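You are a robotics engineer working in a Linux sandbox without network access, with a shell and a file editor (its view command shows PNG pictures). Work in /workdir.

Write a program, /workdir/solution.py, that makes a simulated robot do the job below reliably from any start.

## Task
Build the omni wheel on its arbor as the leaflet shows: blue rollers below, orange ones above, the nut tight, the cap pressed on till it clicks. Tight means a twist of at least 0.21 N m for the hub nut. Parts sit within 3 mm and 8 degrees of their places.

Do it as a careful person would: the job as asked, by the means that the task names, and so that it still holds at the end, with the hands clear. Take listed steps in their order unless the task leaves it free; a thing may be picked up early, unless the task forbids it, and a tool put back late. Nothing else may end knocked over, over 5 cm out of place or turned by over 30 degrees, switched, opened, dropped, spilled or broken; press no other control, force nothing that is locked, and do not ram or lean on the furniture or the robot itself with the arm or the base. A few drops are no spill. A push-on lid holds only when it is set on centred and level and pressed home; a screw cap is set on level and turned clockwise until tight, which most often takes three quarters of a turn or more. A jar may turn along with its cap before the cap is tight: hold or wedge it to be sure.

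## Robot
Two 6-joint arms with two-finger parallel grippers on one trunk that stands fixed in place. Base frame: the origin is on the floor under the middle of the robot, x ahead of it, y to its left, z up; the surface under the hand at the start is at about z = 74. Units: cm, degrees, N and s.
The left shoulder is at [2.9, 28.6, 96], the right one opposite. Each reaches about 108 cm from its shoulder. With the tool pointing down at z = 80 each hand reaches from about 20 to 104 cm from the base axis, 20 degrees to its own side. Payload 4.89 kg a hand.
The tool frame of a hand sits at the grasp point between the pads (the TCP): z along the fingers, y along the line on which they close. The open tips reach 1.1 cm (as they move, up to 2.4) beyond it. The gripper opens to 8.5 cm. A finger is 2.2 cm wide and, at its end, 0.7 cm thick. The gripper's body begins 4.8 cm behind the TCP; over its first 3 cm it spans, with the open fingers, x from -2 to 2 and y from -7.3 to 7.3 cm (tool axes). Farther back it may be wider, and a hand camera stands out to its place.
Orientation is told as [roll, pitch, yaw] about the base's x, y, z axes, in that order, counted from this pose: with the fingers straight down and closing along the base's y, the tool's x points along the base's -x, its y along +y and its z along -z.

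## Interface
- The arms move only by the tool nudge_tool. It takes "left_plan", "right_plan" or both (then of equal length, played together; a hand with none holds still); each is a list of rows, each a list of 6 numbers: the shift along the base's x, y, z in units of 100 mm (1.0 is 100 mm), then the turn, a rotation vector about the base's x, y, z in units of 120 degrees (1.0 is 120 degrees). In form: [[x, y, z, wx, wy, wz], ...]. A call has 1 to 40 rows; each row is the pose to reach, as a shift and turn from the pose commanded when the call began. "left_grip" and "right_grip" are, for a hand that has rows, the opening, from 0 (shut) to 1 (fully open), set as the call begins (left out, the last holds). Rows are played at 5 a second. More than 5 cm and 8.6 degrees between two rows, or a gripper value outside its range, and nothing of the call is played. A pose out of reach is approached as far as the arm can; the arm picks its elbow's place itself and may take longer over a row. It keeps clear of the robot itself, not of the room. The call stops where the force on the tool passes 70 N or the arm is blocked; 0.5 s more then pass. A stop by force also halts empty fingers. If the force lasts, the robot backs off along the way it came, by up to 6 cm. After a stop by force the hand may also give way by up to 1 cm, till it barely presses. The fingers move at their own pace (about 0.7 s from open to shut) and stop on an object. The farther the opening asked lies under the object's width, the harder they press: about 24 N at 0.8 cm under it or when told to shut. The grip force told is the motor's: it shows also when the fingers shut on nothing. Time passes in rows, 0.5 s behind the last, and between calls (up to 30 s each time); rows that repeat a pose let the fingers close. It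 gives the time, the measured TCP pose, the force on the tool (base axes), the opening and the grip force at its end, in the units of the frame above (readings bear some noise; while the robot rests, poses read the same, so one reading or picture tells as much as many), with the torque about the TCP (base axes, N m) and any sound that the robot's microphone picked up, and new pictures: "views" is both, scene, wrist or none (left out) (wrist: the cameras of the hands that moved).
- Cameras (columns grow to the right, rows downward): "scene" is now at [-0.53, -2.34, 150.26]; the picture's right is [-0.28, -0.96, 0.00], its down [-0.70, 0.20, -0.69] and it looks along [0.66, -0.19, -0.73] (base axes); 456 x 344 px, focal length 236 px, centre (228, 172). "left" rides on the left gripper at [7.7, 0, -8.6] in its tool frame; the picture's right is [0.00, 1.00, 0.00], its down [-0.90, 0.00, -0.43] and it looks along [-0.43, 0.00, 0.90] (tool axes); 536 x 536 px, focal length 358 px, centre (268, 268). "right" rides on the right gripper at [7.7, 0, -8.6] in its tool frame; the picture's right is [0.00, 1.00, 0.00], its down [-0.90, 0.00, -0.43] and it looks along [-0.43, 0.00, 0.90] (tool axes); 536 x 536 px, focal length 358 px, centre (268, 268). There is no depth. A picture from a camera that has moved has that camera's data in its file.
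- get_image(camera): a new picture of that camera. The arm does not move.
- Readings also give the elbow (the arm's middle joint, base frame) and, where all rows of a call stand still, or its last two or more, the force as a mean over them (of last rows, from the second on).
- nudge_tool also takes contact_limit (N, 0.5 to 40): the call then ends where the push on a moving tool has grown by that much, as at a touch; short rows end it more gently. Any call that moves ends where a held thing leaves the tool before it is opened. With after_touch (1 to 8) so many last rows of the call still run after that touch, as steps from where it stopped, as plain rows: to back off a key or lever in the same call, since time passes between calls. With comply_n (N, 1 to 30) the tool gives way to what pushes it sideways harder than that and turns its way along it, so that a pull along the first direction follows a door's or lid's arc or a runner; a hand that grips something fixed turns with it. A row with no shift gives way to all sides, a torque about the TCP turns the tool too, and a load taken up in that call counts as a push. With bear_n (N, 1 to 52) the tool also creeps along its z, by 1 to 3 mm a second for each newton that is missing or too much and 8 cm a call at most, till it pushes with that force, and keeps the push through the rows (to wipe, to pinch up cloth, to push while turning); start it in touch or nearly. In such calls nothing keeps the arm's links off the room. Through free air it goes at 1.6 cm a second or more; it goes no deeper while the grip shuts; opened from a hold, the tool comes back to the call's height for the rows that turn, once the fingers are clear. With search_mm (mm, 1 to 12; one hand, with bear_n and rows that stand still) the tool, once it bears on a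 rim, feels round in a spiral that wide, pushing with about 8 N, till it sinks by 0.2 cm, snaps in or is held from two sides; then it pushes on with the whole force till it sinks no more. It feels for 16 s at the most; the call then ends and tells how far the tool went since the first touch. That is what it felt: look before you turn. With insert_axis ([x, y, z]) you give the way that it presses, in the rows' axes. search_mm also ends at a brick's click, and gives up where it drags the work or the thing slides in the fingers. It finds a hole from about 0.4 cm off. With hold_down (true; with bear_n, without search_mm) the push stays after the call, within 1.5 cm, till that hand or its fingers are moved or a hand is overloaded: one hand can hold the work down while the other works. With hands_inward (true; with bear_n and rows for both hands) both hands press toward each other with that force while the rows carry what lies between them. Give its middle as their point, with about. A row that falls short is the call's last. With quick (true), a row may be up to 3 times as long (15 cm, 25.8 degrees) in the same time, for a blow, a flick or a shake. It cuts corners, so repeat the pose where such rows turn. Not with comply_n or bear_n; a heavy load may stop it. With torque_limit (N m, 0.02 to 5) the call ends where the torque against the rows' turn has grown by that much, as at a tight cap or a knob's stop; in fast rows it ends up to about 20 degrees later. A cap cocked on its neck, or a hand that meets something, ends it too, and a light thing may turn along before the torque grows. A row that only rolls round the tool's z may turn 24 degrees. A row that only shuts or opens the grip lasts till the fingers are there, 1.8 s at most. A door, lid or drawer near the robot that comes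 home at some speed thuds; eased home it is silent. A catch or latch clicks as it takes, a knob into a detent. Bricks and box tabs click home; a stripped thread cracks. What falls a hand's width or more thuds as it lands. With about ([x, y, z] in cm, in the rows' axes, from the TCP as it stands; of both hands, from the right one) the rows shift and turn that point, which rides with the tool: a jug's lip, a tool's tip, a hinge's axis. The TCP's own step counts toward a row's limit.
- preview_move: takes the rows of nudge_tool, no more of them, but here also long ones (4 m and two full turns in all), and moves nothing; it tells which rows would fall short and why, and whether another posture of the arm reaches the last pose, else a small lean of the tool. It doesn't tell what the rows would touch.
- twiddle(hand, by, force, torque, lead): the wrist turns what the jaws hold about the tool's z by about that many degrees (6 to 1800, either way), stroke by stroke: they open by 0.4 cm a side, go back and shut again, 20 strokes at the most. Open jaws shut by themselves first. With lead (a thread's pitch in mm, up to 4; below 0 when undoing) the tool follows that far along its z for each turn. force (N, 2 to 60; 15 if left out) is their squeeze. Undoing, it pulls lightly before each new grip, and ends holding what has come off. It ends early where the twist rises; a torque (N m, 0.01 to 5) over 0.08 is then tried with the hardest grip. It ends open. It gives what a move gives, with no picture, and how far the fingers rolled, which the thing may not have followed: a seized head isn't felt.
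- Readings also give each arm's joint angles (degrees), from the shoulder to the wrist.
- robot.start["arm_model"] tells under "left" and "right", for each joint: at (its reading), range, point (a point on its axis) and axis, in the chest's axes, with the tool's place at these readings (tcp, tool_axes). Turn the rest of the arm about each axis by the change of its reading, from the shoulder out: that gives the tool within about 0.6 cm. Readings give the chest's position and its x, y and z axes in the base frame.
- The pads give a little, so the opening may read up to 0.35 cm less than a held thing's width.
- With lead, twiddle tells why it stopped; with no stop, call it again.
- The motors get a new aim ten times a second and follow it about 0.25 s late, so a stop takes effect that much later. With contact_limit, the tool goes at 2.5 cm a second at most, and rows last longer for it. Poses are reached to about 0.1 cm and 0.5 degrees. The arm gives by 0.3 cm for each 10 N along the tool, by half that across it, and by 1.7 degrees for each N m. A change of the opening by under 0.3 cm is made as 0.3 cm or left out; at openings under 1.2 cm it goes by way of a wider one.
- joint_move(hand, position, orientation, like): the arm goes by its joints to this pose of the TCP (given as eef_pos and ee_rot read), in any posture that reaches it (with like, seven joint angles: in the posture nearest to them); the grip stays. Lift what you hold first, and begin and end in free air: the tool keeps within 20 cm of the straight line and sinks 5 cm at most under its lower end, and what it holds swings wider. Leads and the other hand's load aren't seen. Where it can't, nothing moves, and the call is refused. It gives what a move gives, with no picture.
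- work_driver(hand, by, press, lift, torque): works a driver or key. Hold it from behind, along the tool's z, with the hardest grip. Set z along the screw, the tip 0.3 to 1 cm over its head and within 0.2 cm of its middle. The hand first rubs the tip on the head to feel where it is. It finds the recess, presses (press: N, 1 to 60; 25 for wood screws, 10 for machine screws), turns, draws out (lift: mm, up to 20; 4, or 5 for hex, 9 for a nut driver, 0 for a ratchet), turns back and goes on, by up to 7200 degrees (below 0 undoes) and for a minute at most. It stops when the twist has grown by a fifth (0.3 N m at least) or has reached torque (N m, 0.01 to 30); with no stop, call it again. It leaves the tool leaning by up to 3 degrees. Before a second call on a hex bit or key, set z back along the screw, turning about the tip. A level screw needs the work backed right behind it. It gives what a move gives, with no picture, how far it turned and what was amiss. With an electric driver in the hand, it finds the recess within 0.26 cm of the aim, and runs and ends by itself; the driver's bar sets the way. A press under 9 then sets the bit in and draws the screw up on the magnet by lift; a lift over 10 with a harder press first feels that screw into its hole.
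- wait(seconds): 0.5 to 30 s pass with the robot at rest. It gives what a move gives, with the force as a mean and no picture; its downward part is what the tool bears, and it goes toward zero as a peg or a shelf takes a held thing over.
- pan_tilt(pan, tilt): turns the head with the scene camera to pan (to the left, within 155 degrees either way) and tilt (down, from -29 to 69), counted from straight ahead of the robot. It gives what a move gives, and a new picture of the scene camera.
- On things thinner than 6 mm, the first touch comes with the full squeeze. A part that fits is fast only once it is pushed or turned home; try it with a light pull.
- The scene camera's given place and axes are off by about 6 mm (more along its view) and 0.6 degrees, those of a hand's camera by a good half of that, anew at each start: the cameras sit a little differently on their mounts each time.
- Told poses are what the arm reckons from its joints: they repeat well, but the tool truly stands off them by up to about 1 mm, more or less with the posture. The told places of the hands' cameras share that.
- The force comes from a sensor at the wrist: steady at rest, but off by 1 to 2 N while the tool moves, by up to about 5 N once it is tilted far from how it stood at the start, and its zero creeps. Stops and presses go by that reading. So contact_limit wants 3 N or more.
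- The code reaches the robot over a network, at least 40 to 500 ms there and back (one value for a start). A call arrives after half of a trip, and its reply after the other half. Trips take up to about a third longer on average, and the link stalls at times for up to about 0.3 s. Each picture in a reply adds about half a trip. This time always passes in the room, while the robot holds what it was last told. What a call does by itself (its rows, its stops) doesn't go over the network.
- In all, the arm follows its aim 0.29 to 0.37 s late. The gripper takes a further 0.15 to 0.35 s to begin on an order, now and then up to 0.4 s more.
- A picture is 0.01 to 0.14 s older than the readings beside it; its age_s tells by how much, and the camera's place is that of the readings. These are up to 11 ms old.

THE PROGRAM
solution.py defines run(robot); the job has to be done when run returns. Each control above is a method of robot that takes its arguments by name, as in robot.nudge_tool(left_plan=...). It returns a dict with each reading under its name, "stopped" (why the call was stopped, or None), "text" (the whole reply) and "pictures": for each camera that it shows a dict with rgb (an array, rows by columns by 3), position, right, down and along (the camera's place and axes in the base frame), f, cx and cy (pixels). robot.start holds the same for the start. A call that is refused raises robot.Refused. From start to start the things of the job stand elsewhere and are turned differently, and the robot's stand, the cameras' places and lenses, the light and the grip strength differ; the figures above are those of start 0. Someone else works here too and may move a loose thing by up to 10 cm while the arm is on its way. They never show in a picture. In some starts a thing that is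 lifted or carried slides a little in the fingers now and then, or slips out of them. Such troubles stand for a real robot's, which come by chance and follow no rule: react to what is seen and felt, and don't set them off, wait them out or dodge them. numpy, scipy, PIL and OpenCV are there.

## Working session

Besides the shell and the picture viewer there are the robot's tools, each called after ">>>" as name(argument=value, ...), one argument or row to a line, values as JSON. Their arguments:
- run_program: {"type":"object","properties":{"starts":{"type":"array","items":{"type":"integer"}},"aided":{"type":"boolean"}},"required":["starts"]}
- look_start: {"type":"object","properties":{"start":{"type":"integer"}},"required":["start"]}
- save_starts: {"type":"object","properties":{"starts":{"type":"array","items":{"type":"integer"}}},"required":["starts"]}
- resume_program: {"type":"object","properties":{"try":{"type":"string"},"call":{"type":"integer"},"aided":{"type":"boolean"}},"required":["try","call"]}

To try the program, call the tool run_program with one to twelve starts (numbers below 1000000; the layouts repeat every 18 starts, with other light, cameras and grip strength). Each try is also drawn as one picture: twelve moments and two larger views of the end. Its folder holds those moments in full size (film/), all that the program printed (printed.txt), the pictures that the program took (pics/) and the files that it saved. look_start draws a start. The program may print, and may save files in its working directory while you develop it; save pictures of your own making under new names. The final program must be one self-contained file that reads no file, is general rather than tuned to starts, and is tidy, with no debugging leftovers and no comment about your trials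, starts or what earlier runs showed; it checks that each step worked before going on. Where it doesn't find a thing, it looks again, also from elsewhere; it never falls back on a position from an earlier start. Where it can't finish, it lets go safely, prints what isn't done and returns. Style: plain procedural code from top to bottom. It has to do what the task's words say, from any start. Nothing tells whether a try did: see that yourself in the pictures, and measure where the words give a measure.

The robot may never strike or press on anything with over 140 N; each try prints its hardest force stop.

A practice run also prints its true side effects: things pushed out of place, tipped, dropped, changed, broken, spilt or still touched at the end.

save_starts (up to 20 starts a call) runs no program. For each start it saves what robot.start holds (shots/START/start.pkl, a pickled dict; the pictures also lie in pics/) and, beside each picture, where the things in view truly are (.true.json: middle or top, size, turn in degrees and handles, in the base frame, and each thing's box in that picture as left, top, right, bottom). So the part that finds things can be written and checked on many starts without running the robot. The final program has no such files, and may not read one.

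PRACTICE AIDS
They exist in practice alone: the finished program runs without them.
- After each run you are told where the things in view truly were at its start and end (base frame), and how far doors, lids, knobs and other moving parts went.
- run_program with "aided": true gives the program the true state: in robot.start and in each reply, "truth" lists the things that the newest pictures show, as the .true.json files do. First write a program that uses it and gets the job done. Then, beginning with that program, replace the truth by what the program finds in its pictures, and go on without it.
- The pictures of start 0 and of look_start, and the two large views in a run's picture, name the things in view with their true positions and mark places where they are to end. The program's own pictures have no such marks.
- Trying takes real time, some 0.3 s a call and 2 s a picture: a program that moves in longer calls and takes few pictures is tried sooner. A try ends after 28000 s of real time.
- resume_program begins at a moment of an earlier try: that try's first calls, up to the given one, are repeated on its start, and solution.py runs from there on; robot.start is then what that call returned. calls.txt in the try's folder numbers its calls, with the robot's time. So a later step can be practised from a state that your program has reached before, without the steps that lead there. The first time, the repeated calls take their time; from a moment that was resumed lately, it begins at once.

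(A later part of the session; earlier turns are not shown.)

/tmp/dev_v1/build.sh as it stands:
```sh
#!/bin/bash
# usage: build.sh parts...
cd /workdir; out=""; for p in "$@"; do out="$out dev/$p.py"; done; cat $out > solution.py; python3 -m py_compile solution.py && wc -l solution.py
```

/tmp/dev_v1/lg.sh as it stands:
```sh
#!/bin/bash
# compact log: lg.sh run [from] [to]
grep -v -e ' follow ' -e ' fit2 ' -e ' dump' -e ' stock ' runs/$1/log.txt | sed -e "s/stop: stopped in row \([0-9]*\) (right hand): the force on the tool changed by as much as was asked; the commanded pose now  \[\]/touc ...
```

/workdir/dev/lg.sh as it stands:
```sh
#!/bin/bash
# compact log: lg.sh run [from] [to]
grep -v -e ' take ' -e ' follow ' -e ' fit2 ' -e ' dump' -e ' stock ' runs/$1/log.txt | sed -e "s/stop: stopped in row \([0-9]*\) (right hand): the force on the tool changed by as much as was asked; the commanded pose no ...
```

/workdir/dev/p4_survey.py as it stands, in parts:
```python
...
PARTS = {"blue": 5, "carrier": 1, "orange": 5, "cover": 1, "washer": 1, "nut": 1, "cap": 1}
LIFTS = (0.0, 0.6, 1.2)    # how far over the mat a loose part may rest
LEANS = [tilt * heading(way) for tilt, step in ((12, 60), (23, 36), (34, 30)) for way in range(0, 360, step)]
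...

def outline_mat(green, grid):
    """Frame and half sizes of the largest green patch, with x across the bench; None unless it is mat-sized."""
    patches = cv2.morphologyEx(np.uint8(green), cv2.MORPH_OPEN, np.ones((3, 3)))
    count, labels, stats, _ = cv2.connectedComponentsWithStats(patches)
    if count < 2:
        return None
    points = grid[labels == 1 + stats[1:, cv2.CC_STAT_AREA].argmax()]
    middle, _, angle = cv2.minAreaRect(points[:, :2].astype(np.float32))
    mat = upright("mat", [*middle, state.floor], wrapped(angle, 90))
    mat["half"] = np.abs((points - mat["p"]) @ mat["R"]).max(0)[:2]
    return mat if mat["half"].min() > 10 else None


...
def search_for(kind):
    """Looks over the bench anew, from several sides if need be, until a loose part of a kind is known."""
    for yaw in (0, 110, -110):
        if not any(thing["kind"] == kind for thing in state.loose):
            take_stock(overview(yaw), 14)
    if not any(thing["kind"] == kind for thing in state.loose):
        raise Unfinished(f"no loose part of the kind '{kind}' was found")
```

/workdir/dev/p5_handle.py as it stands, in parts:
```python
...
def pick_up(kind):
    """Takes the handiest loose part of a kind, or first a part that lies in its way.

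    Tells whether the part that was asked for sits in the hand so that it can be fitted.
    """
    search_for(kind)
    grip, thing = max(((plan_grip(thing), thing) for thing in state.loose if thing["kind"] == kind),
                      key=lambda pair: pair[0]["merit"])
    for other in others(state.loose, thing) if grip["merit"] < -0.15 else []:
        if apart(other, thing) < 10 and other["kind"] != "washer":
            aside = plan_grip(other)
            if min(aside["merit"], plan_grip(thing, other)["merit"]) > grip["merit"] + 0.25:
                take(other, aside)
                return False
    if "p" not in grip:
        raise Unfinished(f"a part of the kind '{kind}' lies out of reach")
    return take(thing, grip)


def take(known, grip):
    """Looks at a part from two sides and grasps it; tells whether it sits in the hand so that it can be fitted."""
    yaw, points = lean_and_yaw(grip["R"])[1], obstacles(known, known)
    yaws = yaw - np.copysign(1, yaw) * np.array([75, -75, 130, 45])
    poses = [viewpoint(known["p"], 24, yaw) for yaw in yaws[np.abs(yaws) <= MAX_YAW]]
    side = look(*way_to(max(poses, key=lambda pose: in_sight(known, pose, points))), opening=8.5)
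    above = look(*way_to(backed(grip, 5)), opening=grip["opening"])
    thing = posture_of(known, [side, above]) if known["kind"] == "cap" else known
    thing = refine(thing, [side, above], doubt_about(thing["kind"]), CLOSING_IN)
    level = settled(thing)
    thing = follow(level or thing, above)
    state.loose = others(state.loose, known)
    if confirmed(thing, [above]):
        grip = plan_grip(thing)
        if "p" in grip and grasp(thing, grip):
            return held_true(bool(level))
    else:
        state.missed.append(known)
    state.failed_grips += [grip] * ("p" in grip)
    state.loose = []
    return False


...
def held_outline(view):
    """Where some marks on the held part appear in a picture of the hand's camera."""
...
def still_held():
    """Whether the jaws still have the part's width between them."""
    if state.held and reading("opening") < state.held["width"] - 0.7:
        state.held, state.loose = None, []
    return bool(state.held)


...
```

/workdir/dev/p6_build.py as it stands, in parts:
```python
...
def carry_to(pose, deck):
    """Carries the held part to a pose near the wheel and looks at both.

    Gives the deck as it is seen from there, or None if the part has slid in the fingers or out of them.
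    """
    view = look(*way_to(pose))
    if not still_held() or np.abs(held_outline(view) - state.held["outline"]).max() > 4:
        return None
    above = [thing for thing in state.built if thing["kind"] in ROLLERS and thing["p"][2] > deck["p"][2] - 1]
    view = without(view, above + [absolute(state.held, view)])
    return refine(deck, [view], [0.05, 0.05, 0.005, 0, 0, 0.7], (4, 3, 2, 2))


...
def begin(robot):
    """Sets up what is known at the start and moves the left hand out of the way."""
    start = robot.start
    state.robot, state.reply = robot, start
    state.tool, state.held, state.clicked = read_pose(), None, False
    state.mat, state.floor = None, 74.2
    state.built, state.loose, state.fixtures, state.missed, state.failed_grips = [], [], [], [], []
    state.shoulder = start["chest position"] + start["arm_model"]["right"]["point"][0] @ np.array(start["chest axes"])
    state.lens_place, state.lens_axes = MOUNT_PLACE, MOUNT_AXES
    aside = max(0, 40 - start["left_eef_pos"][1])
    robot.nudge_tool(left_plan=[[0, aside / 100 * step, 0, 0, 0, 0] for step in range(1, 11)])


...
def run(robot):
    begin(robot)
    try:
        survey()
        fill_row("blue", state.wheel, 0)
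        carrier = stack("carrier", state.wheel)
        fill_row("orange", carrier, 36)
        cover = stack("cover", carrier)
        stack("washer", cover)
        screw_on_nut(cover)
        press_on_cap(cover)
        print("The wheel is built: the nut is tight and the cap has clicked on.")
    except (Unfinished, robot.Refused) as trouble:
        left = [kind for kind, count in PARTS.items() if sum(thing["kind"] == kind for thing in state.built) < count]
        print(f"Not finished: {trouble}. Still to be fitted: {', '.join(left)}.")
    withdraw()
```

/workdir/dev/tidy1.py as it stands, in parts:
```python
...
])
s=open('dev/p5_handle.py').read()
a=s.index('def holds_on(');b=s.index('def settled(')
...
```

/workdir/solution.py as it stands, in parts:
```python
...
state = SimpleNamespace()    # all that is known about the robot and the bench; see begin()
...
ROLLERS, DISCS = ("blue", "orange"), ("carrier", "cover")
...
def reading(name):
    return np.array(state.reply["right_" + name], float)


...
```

>>> resume_program(
  try="027_start75",
  call=382,
)

```text
start 75: the program ran to its end; ended at 1209 s after 14 calls; force stops 0; side effects: omni cap is still touched; picture: runs/029_start75/film.png
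truly, at the start (base frame, cm): middle carrier middle [82.6, 3.4, 75.2], turned -72.0 degrees; wheel cover middle [83.1, -46.8, 75.0], turned 13.0 degrees; blue roller middle [61.4, -27.3, 75.2], turned 32.0 degrees; blue roller middle [61.9, -9.7, 75.2], turned -53.0 degrees; blue roller middle [78.6, -11.5, 75.2], turned -5.0 degrees; blue roller middle [80.8, -35.9, 75.2], turned 128.0 degrees; blue roller middle [62.4, -0.7, 75.2], turned -168.0 degrees; orange roller middle [65.0, -44.5, 75.2], turned 107.0 degrees; orange roller middle [61.1, -37.8, 75.2], turned 3.0 degrees; orange roller middle [72.5, -40.3, 75.4], turned 26.0 degrees; orange roller middle [58.0, -49.5, 75.2], turned 175.0 degrees; orange roller middle [64.8, -50.7, 75.2], turned 134.0 degrees; hub washer middle [61.0, -17.5, 75.5], turned -90.0 degrees; hub nut middle [89.9, -29.1, 74.7], turned 166.0 degrees; hub cap middle [86.3, -36.5, 74.9], turned 47.0 degrees; lower carrier middle [80.6, -24.5, 80.1], turned -90.0 degrees
truly, at the end (base frame, cm): middle carrier middle [80.4, -24.5, 80.4], turned -89.0 degrees; wheel cover middle [80.4, -24.6, 82.2], turned -17.0 degrees; blue roller middle [76.0, -24.5, 78.9], turned -89.0 degrees; blue roller middle [84.2, -27.1, 78.9], turned 55.0 degrees; blue roller middle [84.0, -21.8, 78.9], turned -53.0 degrees; blue roller middle [78.9, -20.3, 78.9], turned -161.0 degrees; orange roller middle [84.9, -24.4, 81.0], turned 91.0 degrees; orange roller middle [81.7, -20.2, 81.0], turned -17.0 degrees; orange roller middle [81.9, -28.7, 81.0], turned 19.0 degrees; orange roller middle [76.7, -22.0, 81.0], turned -125.0 degrees; orange roller middle [76.9, -27.3, 81.0], turned 127.0 degrees; hub washer middle [80.5, -24.6, 83.1], turned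 -90.0 degrees; hub nut middle [80.5, -24.5, 83.7], turned 129.0 degrees; hub cap middle [80.4, -24.5, 85.3], turned 47.0 degrees; lower carrier middle [80.6, -24.5, 81.2], turned -89.0 degrees; leaflet middle [106.0, -14.4, 87.3], turned -84.0 degrees
027_start75 [ 80.4   -24.531  84.04 ] [ 80.35 -24.57  97.36]
grip 1.8 [ 0.3 -0.9  0.9]
1 86.19 [ 0.5  0.  -0.4] []
2 86.3 [ 0.2  0.  -0.4] []
3 86.41 [ 0.2 -0.1 -3.3] []
4 86.52 [ 0.1  0.  -3.4] []
5 86.64 [ 0.1  0.1 -3.6] []
6 86.68 [ 0.5 -0.1 -3.3] []
7 86.85 [ 0.2  0.4 -3.7] []
8 86.92 [ 0.1  0.  -4. ] []
9 86.98 [ 0.2  0.  -4. ] []
10 87.15 [ 0.2  0.  -4.1] []
11 87.2 [ 0.2  0.  -4. ] []
```

>>> resume_program(
  try="027_start71",
  call=338,
)

```text
start 71: the program ran to its end; ended at 973 s after 14 calls; force stops 0; side effects: omni cap is still touched; picture: runs/030_start71/film.png
truly, at the start (base frame, cm): middle carrier middle [88.2, 8.8, 75.2], turned 75.0 degrees; wheel cover middle [74.7, -40.7, 75.0], turned -51.0 degrees; blue roller middle [56.2, -25.5, 75.2], turned 155.0 degrees; blue roller middle [82.0, -9.4, 75.2], turned -177.0 degrees; blue roller middle [72.7, 6.7, 75.2], turned -64.0 degrees; blue roller middle [73.9, -2.8, 75.2], turned -62.0 degrees; blue roller middle [54.6, 4.3, 75.2], turned 148.0 degrees; orange roller middle [68.0, -19.8, 75.2], turned -31.0 degrees; orange roller middle [83.1, -29.2, 75.2], turned -86.0 degrees; orange roller middle [70.7, -28.2, 75.2], turned -2.0 degrees; orange roller middle [56.2, -43.8, 75.2], turned 45.0 degrees; hub washer middle [56.0, -12.5, 75.5], turned -90.0 degrees; hub nut middle [71.1, -9.8, 74.7], turned 101.0 degrees; hub cap middle [55.7, -30.3, 74.9], turned 103.0 degrees; blade fuse middle [68.5, 25.0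, 75.9], turned -90.0 degrees; network module middle [61.5, 31.5, 75.8], turned -90.0 degrees
truly, at the end (base frame, cm): middle carrier middle [75.6, -19.4, 80.4], turned 53.0 degrees; wheel cover middle [75.5, -19.5, 82.2], turned -19.0 degrees; blue roller middle [79.2, -16.8, 78.9], turned 125.0 degrees; blue roller middle [74.1, -23.7, 78.9], turned -19.0 degrees; blue roller middle [79.2, -22.2, 78.9], turned 53.0 degrees; blue roller middle [71.0, -19.4, 78.9], turned -91.0 degrees; orange roller middle [80.0, -19.4, 81.0], turned 89.0 degrees; orange roller middle [72.0, -16.7, 81.0], turned 53.0 degrees; orange roller middle [71.9, -22.0, 81.0], turned -55.0 degrees; orange roller middle [76.9, -23.7, 81.0], turned 17.0 degrees; orange roller middle [77.0, -15.1, 81.0], turned -19.0 degrees; hub washer middle [75.5, -19.4, 83.1], turned -91.0 degrees; hub nut middle [75.6, -19.5, 83.7], turned 112.0 degrees; hub cap middle [75.6, -19.5, 85.1], turned 103.0 degrees; lower carrier middle [75.7, -19.5, 81.2], turned -91.0 degrees; leaflet middle [99.3, -24.6, 87.3], turned -92.0 degrees
027_start71 [ 75.454 -19.524  84.089] [ 75.4  -19.5   97.45]
grip 1.76 [ 0.5 -1.3 -0.3]
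1 86.25 [ 0.3 -1.  -1.7] []
2 86.33 [ 0.6 -0.9 -2. ] []
3 86.5 [ 0.6 -0.9 -4.7] []
4 86.57 [ 0.2 -0.5 -5.3] []
5 86.69 [-0.4 -1.1 -5.6] []
6 86.74 [ 0.2 -1.1 -5.3] []
7 86.88 [ 0.6 -1.4 -5.2] []
8 86.98 [ 0.7 -1.5 -4.8] []
9 87.05 [ 0.6 -1.5 -5.1] []
10 87.22 [ 0.6 -1.4 -5. ] []
11 87.28 [ 0.8 -1.2 -5.1] []
```

```bash
cd /workdir; W=200 dev/lg.sh 027_start69 196 262; echo; W=200 dev/lg.sh 027_start75 258 312; echo; for d in runs/027_start*; do grep -h "twiddle" $d/log.txt | tail -1 | cut -c1-330 | sed -e "s/{[^}]*}//"; done; grep -A1 twiddle runs/027_start71/log.txt | tail -1 | cut -c1-700
```

```text
 438 #201 grasp True [66.41 -53.97 77.04] yaw -61 lean [0. 7.] o3.4 m0.23 c0.27 open 1.96 held orange [-0.01 -0. 1.99] ax [0.985 0.003 -0.175] yaw 0.2 s0.88 n50
 442 #202 * nudge_tool {} stop: stopped in row 6 (right hand): the held thing left the tool; the commanded pose is now the measured one [] F [0.2, -0.1, 0.4] T [0.03, 0.01, -0.02] o 0.0
 442 #202 LAY DOWN
 478 #223 grasp True [61.18 -56.38 76.89] yaw -66 lean [-9. -4.] o3.4 m0.26 c0.24 open 1.96 held orange [0.01 -0.01 1.93] ax [0.985 0.003 -0.173] yaw 0.2 s0.83 n52
 489 #225 touch20 F [0.5, 0.1, 0.5] T [0.0, -0.01, -0.01] o 1.91
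 493 #227 LAY DOWN
 508 #235 grasp True [51.23 -48.41 77.19] yaw 0 lean [-0. 0.] o3.4 m0.50 c0.00 open 1.91 held orange [-0.06 -0.01 1.98] ax [1. -0.004 0.001] yaw -0.2 s0.55 n47
 510 #236 * nudge_tool {} stop: stopped in row 7 (right hand): the held thing left the tool; the commanded pose is now the measured one ['heard: thud'] F [-0.8, 0.1, -1.1] T [-0.01, -0.13, 0.0] o 0.0
 511 #237 carry None d None None
 546 #258 grasp True [52.79 -45.11 77.19] yaw -7 lean [-0. -0.] o3.4 m0.50 c0.00 open 1.89 held orange [-0.05 -0.01 1.94] ax [-1. 0. -0.002] yaw 180.0 s0.55 n47
 552 #260 outline [-0.2 -0.2 0.1 -0.1]
 552 #260 carry carrier [70.6 -24.41 80.41] ax [-0.001 0. 1. ] yaw 35.6 s0.83 n261 d [0.028 0.034 -0. ] -0.24
 563 #262 touch19 F [-0.4, -0.3, 1.1] T [0.03, -0.11, -0.02] o 1.89
 563 #262 height 0.10 lat [-0.08 -0. ]

 845 #275 grasp True [80.63 -24. 84.39] yaw -17 lean [0. 0.] o5.3 m0.23 c0.01 open 3.92 held cover [-0.01 -0.21 1.65] ax [0. 0.001 -1. ] yaw 126.0 s0.78 n281
 851 #277 outline [-0.1 -0. 0.2 0. ]
 851 #277 carry carrier [80.51 -24.47 80.36] ax [0.003 -0. 1. ] yaw 38.2 s0.38 n112 d [0.093 -0.003 0. ] 1.31
 859 #279 touch19 F [0.3, 0.1, -0.3] T [-0.02, 0.04, 0.0] o 3.92
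 859 #279 height 1.47 lat [0.04 0.04]
 859 #279 height 1.47 lat [0.04 0.04]
 904 #280 * nudge_tool {'bear_n': 10, 'search_mm': 4, 'insert_axis': [0, 0, -1]} stop: stopped in row 5 (right hand): it sank and bears again, or is held from two sides; the commanded pose is now t []
 904 #280 ["right joints allow a turn about the tool's z of: [150.0, -190.0]", 'the right tool went since the first touch: [-0.17, -0.1, -0.63]', 'stopped in row 5 (right hand): it sank and bears agai
 904 #280 height 0.44 lat [-0.13 0.04]
 915 #282 stop: stopped in row 3 (right hand): the force on the tool changed by as much as was asked; the commanded pose now l [] F [0.7, -0.3, 1.9] T [0.08, -0.02, -0.02] o 3.92
 915 #282 height 0.47 lat [-0.1 0.03]
 976 #283 * nudge_tool {'bear_n': 10, 'search_mm': 4, 'insert_axis': [0, 0, -1]} stop: None [] F [-3.2, 10.3, 6.8] T [0.45, 0.07, -0.08] o 3.92
 976 #283 ["right joints allow a turn about the tool's z of: [150.0, -190.0]", 'the right tool went since the first touch: [0.55, -0.09, -0.26]']
 976 #283 height 0.14 lat [0.21 -0.37]
 988 #285 stop: stopped in row 2 (right hand): the force on the tool changed by as much as was asked; the commanded pose now l [] F [-0.3, 2.0, -0.1] T [-0.06, -0.03, -0.01] o 3.92
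 988 #285 height 0.15 lat [0.16 -0.37]
1011 #293 SEATED cover [80.37 -24.54 81.97] ax [0.002 -0. 1. ] yaw 35.8 s0.88 n1078 [-0.15 0.03 0.06]
1028 #301 grasp True [60.96 -17.46 77.51] yaw 0 lean [-1. 0.] o4.8 m0.50 c0.00 open 3.41 held washer [-0.11 0.02 1.95] ax [-0.003 0.001 -1. ] yaw -179.9 s0.65 n71
1036 #303 outline [-1.6 0.6]
1036 #303 carry cover [80.41 -24.54 81.91] ax [0.002 -0. 1. ] yaw 35.9 s0.94 n335 d [0.036 -0.001 0.003] 0.12
1046 #305 stop: stopped in row 9 (right hand): the force on the tool changed by as much as was asked; the commanded pose now l [] F [0.3, 0.2, 0.0] T [-0.02, 0.01, 0.01] o 3.41
1046 #305 height 1.94 lat [0.06 -0.02]
1046 #305 height 1.94 lat [0.06 -0.02]
1175 #306 * nudge_tool {'bear_n': 10, 'search_mm': 4, 'insert_axis': [0, 0, -1]} stop: None [] F [2.9, 6.3, 7.9] T [0.23, -0.04, -0.01] o 3.41
1175 #306 ["right joints allow a turn about the tool's z of: [170.0, -180.0]", 'the right tool went since the first touch: [0.12, -0.13, 0.02]']
1175 #306 height -0.00 lat [0.11 -0.21]
1193 #308 height -0.01 lat [0.11 -0.18]

1452 #373   * twiddle  stop: the twist at the wrist rose to the torque asked for [] F [0.0, 0.1, -1.1] T [-0.02, -0.02, -0.02] o 4.39
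1324 #354   * twiddle  stop: the twist at the wrist rose to the torque asked for [] F [0.1, 0.4, 0.1] T [-0.09, 0.03, -0.03] o 4.44
1290 #306   * twiddle  stop: the twist at the wrist rose to the torque asked for [] F [0.1, -1.1, -1.1] T [0.16, 0.03, -0.01] o 4.44
1263 #301   * twiddle  stop: the twist at the wrist rose to the torque asked for [] F [0.5, 0.0, 0.3] T [-0.01, 0.09, 0.01] o 4.35
1196 #313   * twiddle  stop: the twist at the wrist rose to the torque asked for [] F [0.4, -0.5, -0.5] T [0.09, 0.03, -0.02] o 4.39
1330 #328   * twiddle  stop: the twist at the wrist rose to the torque asked for [] F [0.5, 0.0, -0.2] T [0.02, 0.06, -0.02] o 4.36
1872 #350   * twiddle  stop: the twist at the wrist rose to the torque asked for [] F [0.5, -0.1, 0.6] T [0.02, 0.06, 0.0] o 4.44
1266 #301   * twiddle  stop: the twist at the wrist rose to the torque asked for [] F [-0.9, 0.2, -0.5] T [-0.02, -0.12, 0.02] o 4.37
1257 #301   * twiddle  stop: the twist at the wrist rose to the torque asked for [] F [0.1, 0.3, -0.2] T [-0.07, 0.0, 0.0] o 4.48
1196 #318   * twiddle  stop: the twist at the wrist rose to the torque asked for [] F [0.9, -0.4, -0.2] T [0.04, 0.1, -0.01] o 4.44
1277 #313   * twiddle  stop: the twist at the wrist rose to the torque asked for [] F [0.0, 0.5, 0.1] T [-0.07, -0.02, -0.01] o 4.46
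1349 #343   * twiddle  stop: the twist at the wrist rose to the torque asked for [] F [-0.2, 0.1, -0.7] T [-0.02, -0.04, -0.01] o 4.32
1290 #306      ['fingers rolled: 109.0', 'strokes: 3', 'stopped: the twist at the wrist rose to the torque asked for']
```

```bash
cd /workdir; awk '{n=substr($2,2)+0; if(n>=245&&n<=275)print}' runs/027_start75/log.txt | sed 's/  */ /g' | cut -c1-230; echo; awk '{n=substr($2,2)+0; if(n>=305&&n<=330)print}' runs/027_start75/log.txt | sed 's/  */ /g' | cut -c1-200
```

```text
 612 #247 follow cover [ 83.04 -46.7 75.77] ax [0. 0. 1.] yaw 67.6 s0.86 n280 d [0.03 0.02 0. ]
 612 #247 grasp True [ 82.96 -46.53 77.38] yaw 13 lean [ 0. -0.] o5.3 m0.23 c0.01 open 3.92 held cover [ 0. -0.22 1.61] ax [-0.005 0.001 -1. ] yaw 125.9 s0.86 n280
 619 #249 outline [-0.1 0. 0.5 0.3]
 619 #249 carry carrier [ 80.39 -24.47 80.36] ax [ 0.003 -0. 1. ] yaw 36.3 s0.93 n101 d [-0.025 0. -0.001] -0.59
 628 #251 * nudge_tool {'contact_limit': 3} stop: stopped in row 22 (right hand): the force on the tool changed by as much as was asked; the commanded pose now [] F [0.3, -0.1, -0.2] T [0.01, 0.04, 0.0] o 3.92
 628 #251 height 0.96 lat [ 0.02 -0.05]
 628 #251 height 0.96 lat [ 0.02 -0.05]
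 634 #252 * nudge_tool {'bear_n': 10} stop: None [] F [-4.8, -8.9, 10.6] T [-0.32, 0.01, -0.03] o 2.2
 634 #252 ["right joints allow a turn about the tool's z of: [150.0, -190.0]"]
 634 #252 height 0.83 lat [-0.24 -0.28]
 644 #254 * nudge_tool {'contact_limit': 3} stop: stopped in row 3 (right hand): the force on the tool changed by as much as was asked; the commanded pose now l [] F [-1.2, -0.7, 1.1] T [-0.05, -0.05, 0.0] o 2.2
 804 #267 stock co[ 80.5 -24.2 82.7] wa[ 60.9 -17.5 75.7] nu[ 89.8 -29.1 75.2] ca[ 86.2 -36.5 74.8]
 804 #267 take cover [ 80.53 -24.18 82.67] ax [-0.002 -0.004 1. ] yaw 36.6 s0.91 n1208 | [ 80.37 -24.31 84.29] yaw -53 lean [ 0. -0.] o5.3 m0.22 c0.02
 833 #271 fit2 cover [ 80.56 -24.19 82.77] ax [ 0.003 -0. 1. ] yaw 36.6 s0.94 n690 settled False
 833 #271 follow cover [ 80.57 -24.2 82.77] ax [ 0.003 -0. 1. ] yaw 36.7 s0.91 n358 d [ 0.01 -0.01 -0. ]
 845 #275 follow cover [ 80.57 -24.22 82.76] ax [ 0.003 -0. 1. ] yaw 36.7 s0.78 n281 d [ 0. -0.03 -0.01]
 845 #275 grasp True [ 80.63 -24. 84.39] yaw -17 lean [0. 0.] o5.3 m0.23 c0.01 open 3.92 held cover [-0.01 -0.21 1.65] ax [ 0. 0.001 -1. ] yaw 126.0 s0.78 n281

1046 #305 * nudge_tool {'contact_limit': 3} stop: stopped in row 9 (right hand): the force on the tool changed by as much as was asked; the commanded pose now l [] F [0.3, 0.2, 0.0] T [-0.02, 0.01, 0.
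1046 #305 height 1.94 lat [ 0.06 -0.02]
1046 #305 height 1.94 lat [ 0.06 -0.02]
1175 #306 * nudge_tool {'bear_n': 10, 'search_mm': 4, 'insert_axis': [0, 0, -1]} stop: None [] F [2.9, 6.3, 7.9] T [0.23, -0.04, -0.01] o 3.41
1175 #306 ["right joints allow a turn about the tool's z of: [170.0, -180.0]", 'the right tool went since the first touch: [0.12, -0.13, 0.02]']
1175 #306 height -0.00 lat [ 0.11 -0.21]
1193 #308 height -0.01 lat [ 0.11 -0.18]
1222 #316 SEATED washer [ 80.41 -24.54 82.17] ax [-0.007 0.035 0.999] yaw 35.9 s0.72 n254 [ 0.01 0. -0.04]
1222 #316 dump
1222 #316 take nut [ 89.76 -29.05 75.21] ax [ 0.003 -0.001 1. ] yaw 0.0 s0.78 n349 | [ 89.77 -29.05 76.78] yaw 15 lean [0. 0.] o4.4 m0.49 c0.01
1232 #320 fit2 nut [ 89.81 -29.1 75.17] ax [ 0.004 -0. 1. ] yaw 0.0 s1.00 n161 settled True
1232 #320 follow nut [ 89.81 -29.1 75.21] ax [0. 0. 1.] yaw 0.0 s1.00 n84 d [-0.01 0. -0. ]
1240 #324 follow nut [ 89.87 -29.16 75.21] ax [0. 0. 1.] yaw 0.0 s0.93 n70 d [ 0.07 -0.06 -0. ]
1240 #324 grasp True [ 89.81 -29.1 76.79] yaw 15 lean [-0. 0.] o4.4 m0.49 c0.01 open 2.99 held nut [-0.04 -0.01 1.57] ax [ 0.003 -0.005 -1. ] yaw -165.0 s0.93 n70
1245 #326 outline [ 1. -0.3]
1245 #326 carry cover [ 80.43 -24.55 81.91] ax [ 0.002 -0. 1. ] yaw 36.9 s0.82 n337 d [ 0.06 -0.006 0.002] 1.07
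1254 #328 * nudge_tool {'contact_limit': 3} stop: stopped in row 13 (right hand): the force on the tool changed by as much as was asked; the commanded pose now [] F [0.0, 0.3, 1.2] T [0.04, 0.01, 0.01
1254 #328 height 0.84 lat [ 0.04 -0.04]
1319 #329 * twiddle {'hand': 'right', 'by': 300, 'force': 15, 'torque': 0.3, 'lead': 1.5} stop: None [] F [0.4, -0.2, 0.2] T [0.03, 0.06, 0.01] o 4.49
1319 #329 ['fingers rolled: 300.0', 'strokes: 3']
```

View /workdir/runs/027_start75/film.png

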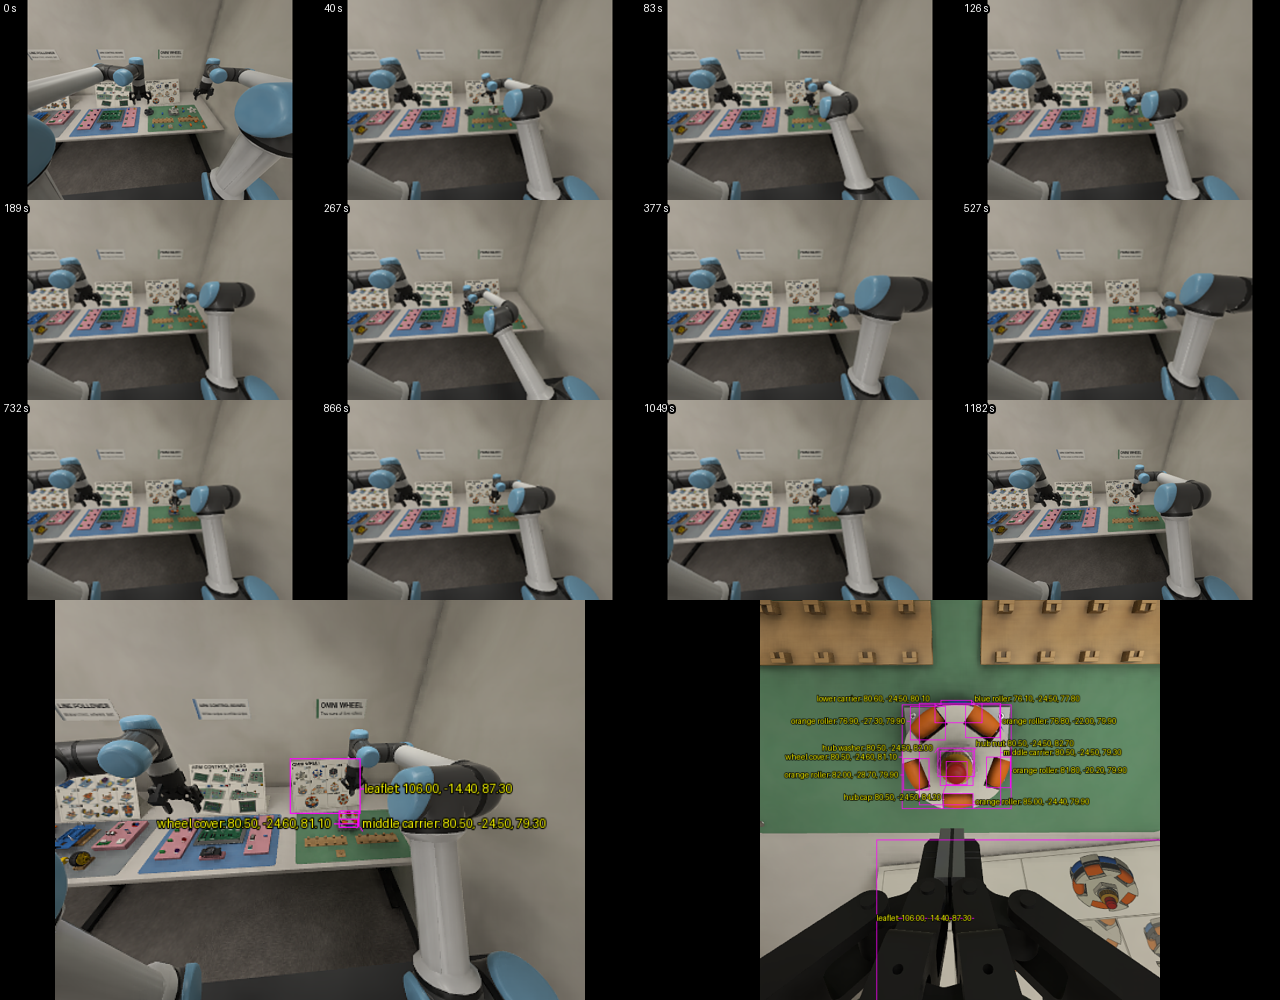

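```bash
cd /workdir; python3 - <<'EOF'
import re
def sub(path,a,b):
    t=open(path).read(); assert t.count(a)==1,(path,a,t.count(a)); open(path,'w').write(t.replace(a,b))
sub('dev/p5_handle.py','''    if state.held and reading("opening") < state.held["width"] - 0.7:
''','''    if state.held and reading("opening") < state.held["width"] - 0.7:
        print(f"The {name_of(state.held['kind'])} has slipped out of the fingers.")
''')
sub('dev/p5_handle.py','''        state.missed.append(known)
    state.failed_grips''','''        state.missed.append(known)
    print(f"The {name_of(known['kind'])} could not be taken where it was seen last.")
    state.failed_grips''')
sub('dev/p5_handle.py','''f"a part of the kind '{kind}' lies out of reach"''','''f"the {name_of(kind)} lies where the hand cannot take it"''')
sub('dev/p4_survey.py','''f"no loose part of the kind '{kind}' was found"''','''f"no loose {name_of(kind)} was found"''')
sub('dev/p4_survey.py','''def outline_mat(green, grid):''','''def name_of(kind):
    return kind + " roller" if kind in ROLLERS else kind


def outline_mat(green, grid):''')
sub('dev/p4_survey.py','''LIFTS = (0.0''','''BENCH = 74.2           # about the height of the mat, until it is measured
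LIFTS = (0.0''')
sub('dev/p6_build.py','None, 74.2','None, BENCH')
sub('dev/p6_build.py','''    if not still_held() or np.abs(held_outline(view) - state.held["outline"]).max() > 4:
        return None
''','''    if not still_held():
        return None
    if np.abs(held_outline(view) - state.held["outline"]).max() > 4:
        print(f"The {name_of(state.held['kind'])} has slid in the fingers.")
        return None
''')
sub('dev/p6_build.py','''{', '.join(left)}''','''{', '.join(map(name_of, left))}''')
EOF
dev/build.sh p1_shapes p2_vision p3_motion p4_survey p5_handle p6_build; diff dev/final_v1.py solution.py; awk 'length>120' solution.py; python3 -m pyflakes solution.py 2>&1 | head; cp solution.py dev/final_v2.py
```

```text
1289 solution.py
579a580
> BENCH = 74.2           # about the height of the mat, until it is measured
588a590,593
> def name_of(kind):
>     return kind + " roller" if kind in ROLLERS else kind
> 
> 
719c724
<         raise Unfinished(f"no loose part of the kind '{kind}' was found")
---
>         raise Unfinished(f"no loose {name_of(kind)} was found")
947c952
<         raise Unfinished(f"a part of the kind '{kind}' lies out of reach")
---
>         raise Unfinished(f"the {name_of(kind)} lies where the hand cannot take it")
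968a974
>     print(f"The {name_of(known['kind'])} could not be taken where it was seen last.")
1015a1022
>         print(f"The {name_of(state.held['kind'])} has slipped out of the fingers.")
1070c1077,1080
<     if not still_held() or np.abs(held_outline(view) - state.held["outline"]).max() > 4:
---
>     if not still_held():
>         return None
>     if np.abs(held_outline(view) - state.held["outline"]).max() > 4:
>         print(f"The {name_of(state.held['kind'])} has slid in the fingers.")
1248c1258
<     state.mat, state.floor = None, 74.2
---
>     state.mat, state.floor = None, BENCH
1278c1288
<         print(f"Not finished: {trouble}. Still to be fitted: {', '.join(left)}.")
---
>         print(f"Not finished: {trouble}. Still to be fitted: {', '.join(map(name_of, left))}.")
python3.13: No module named pyflakes
```

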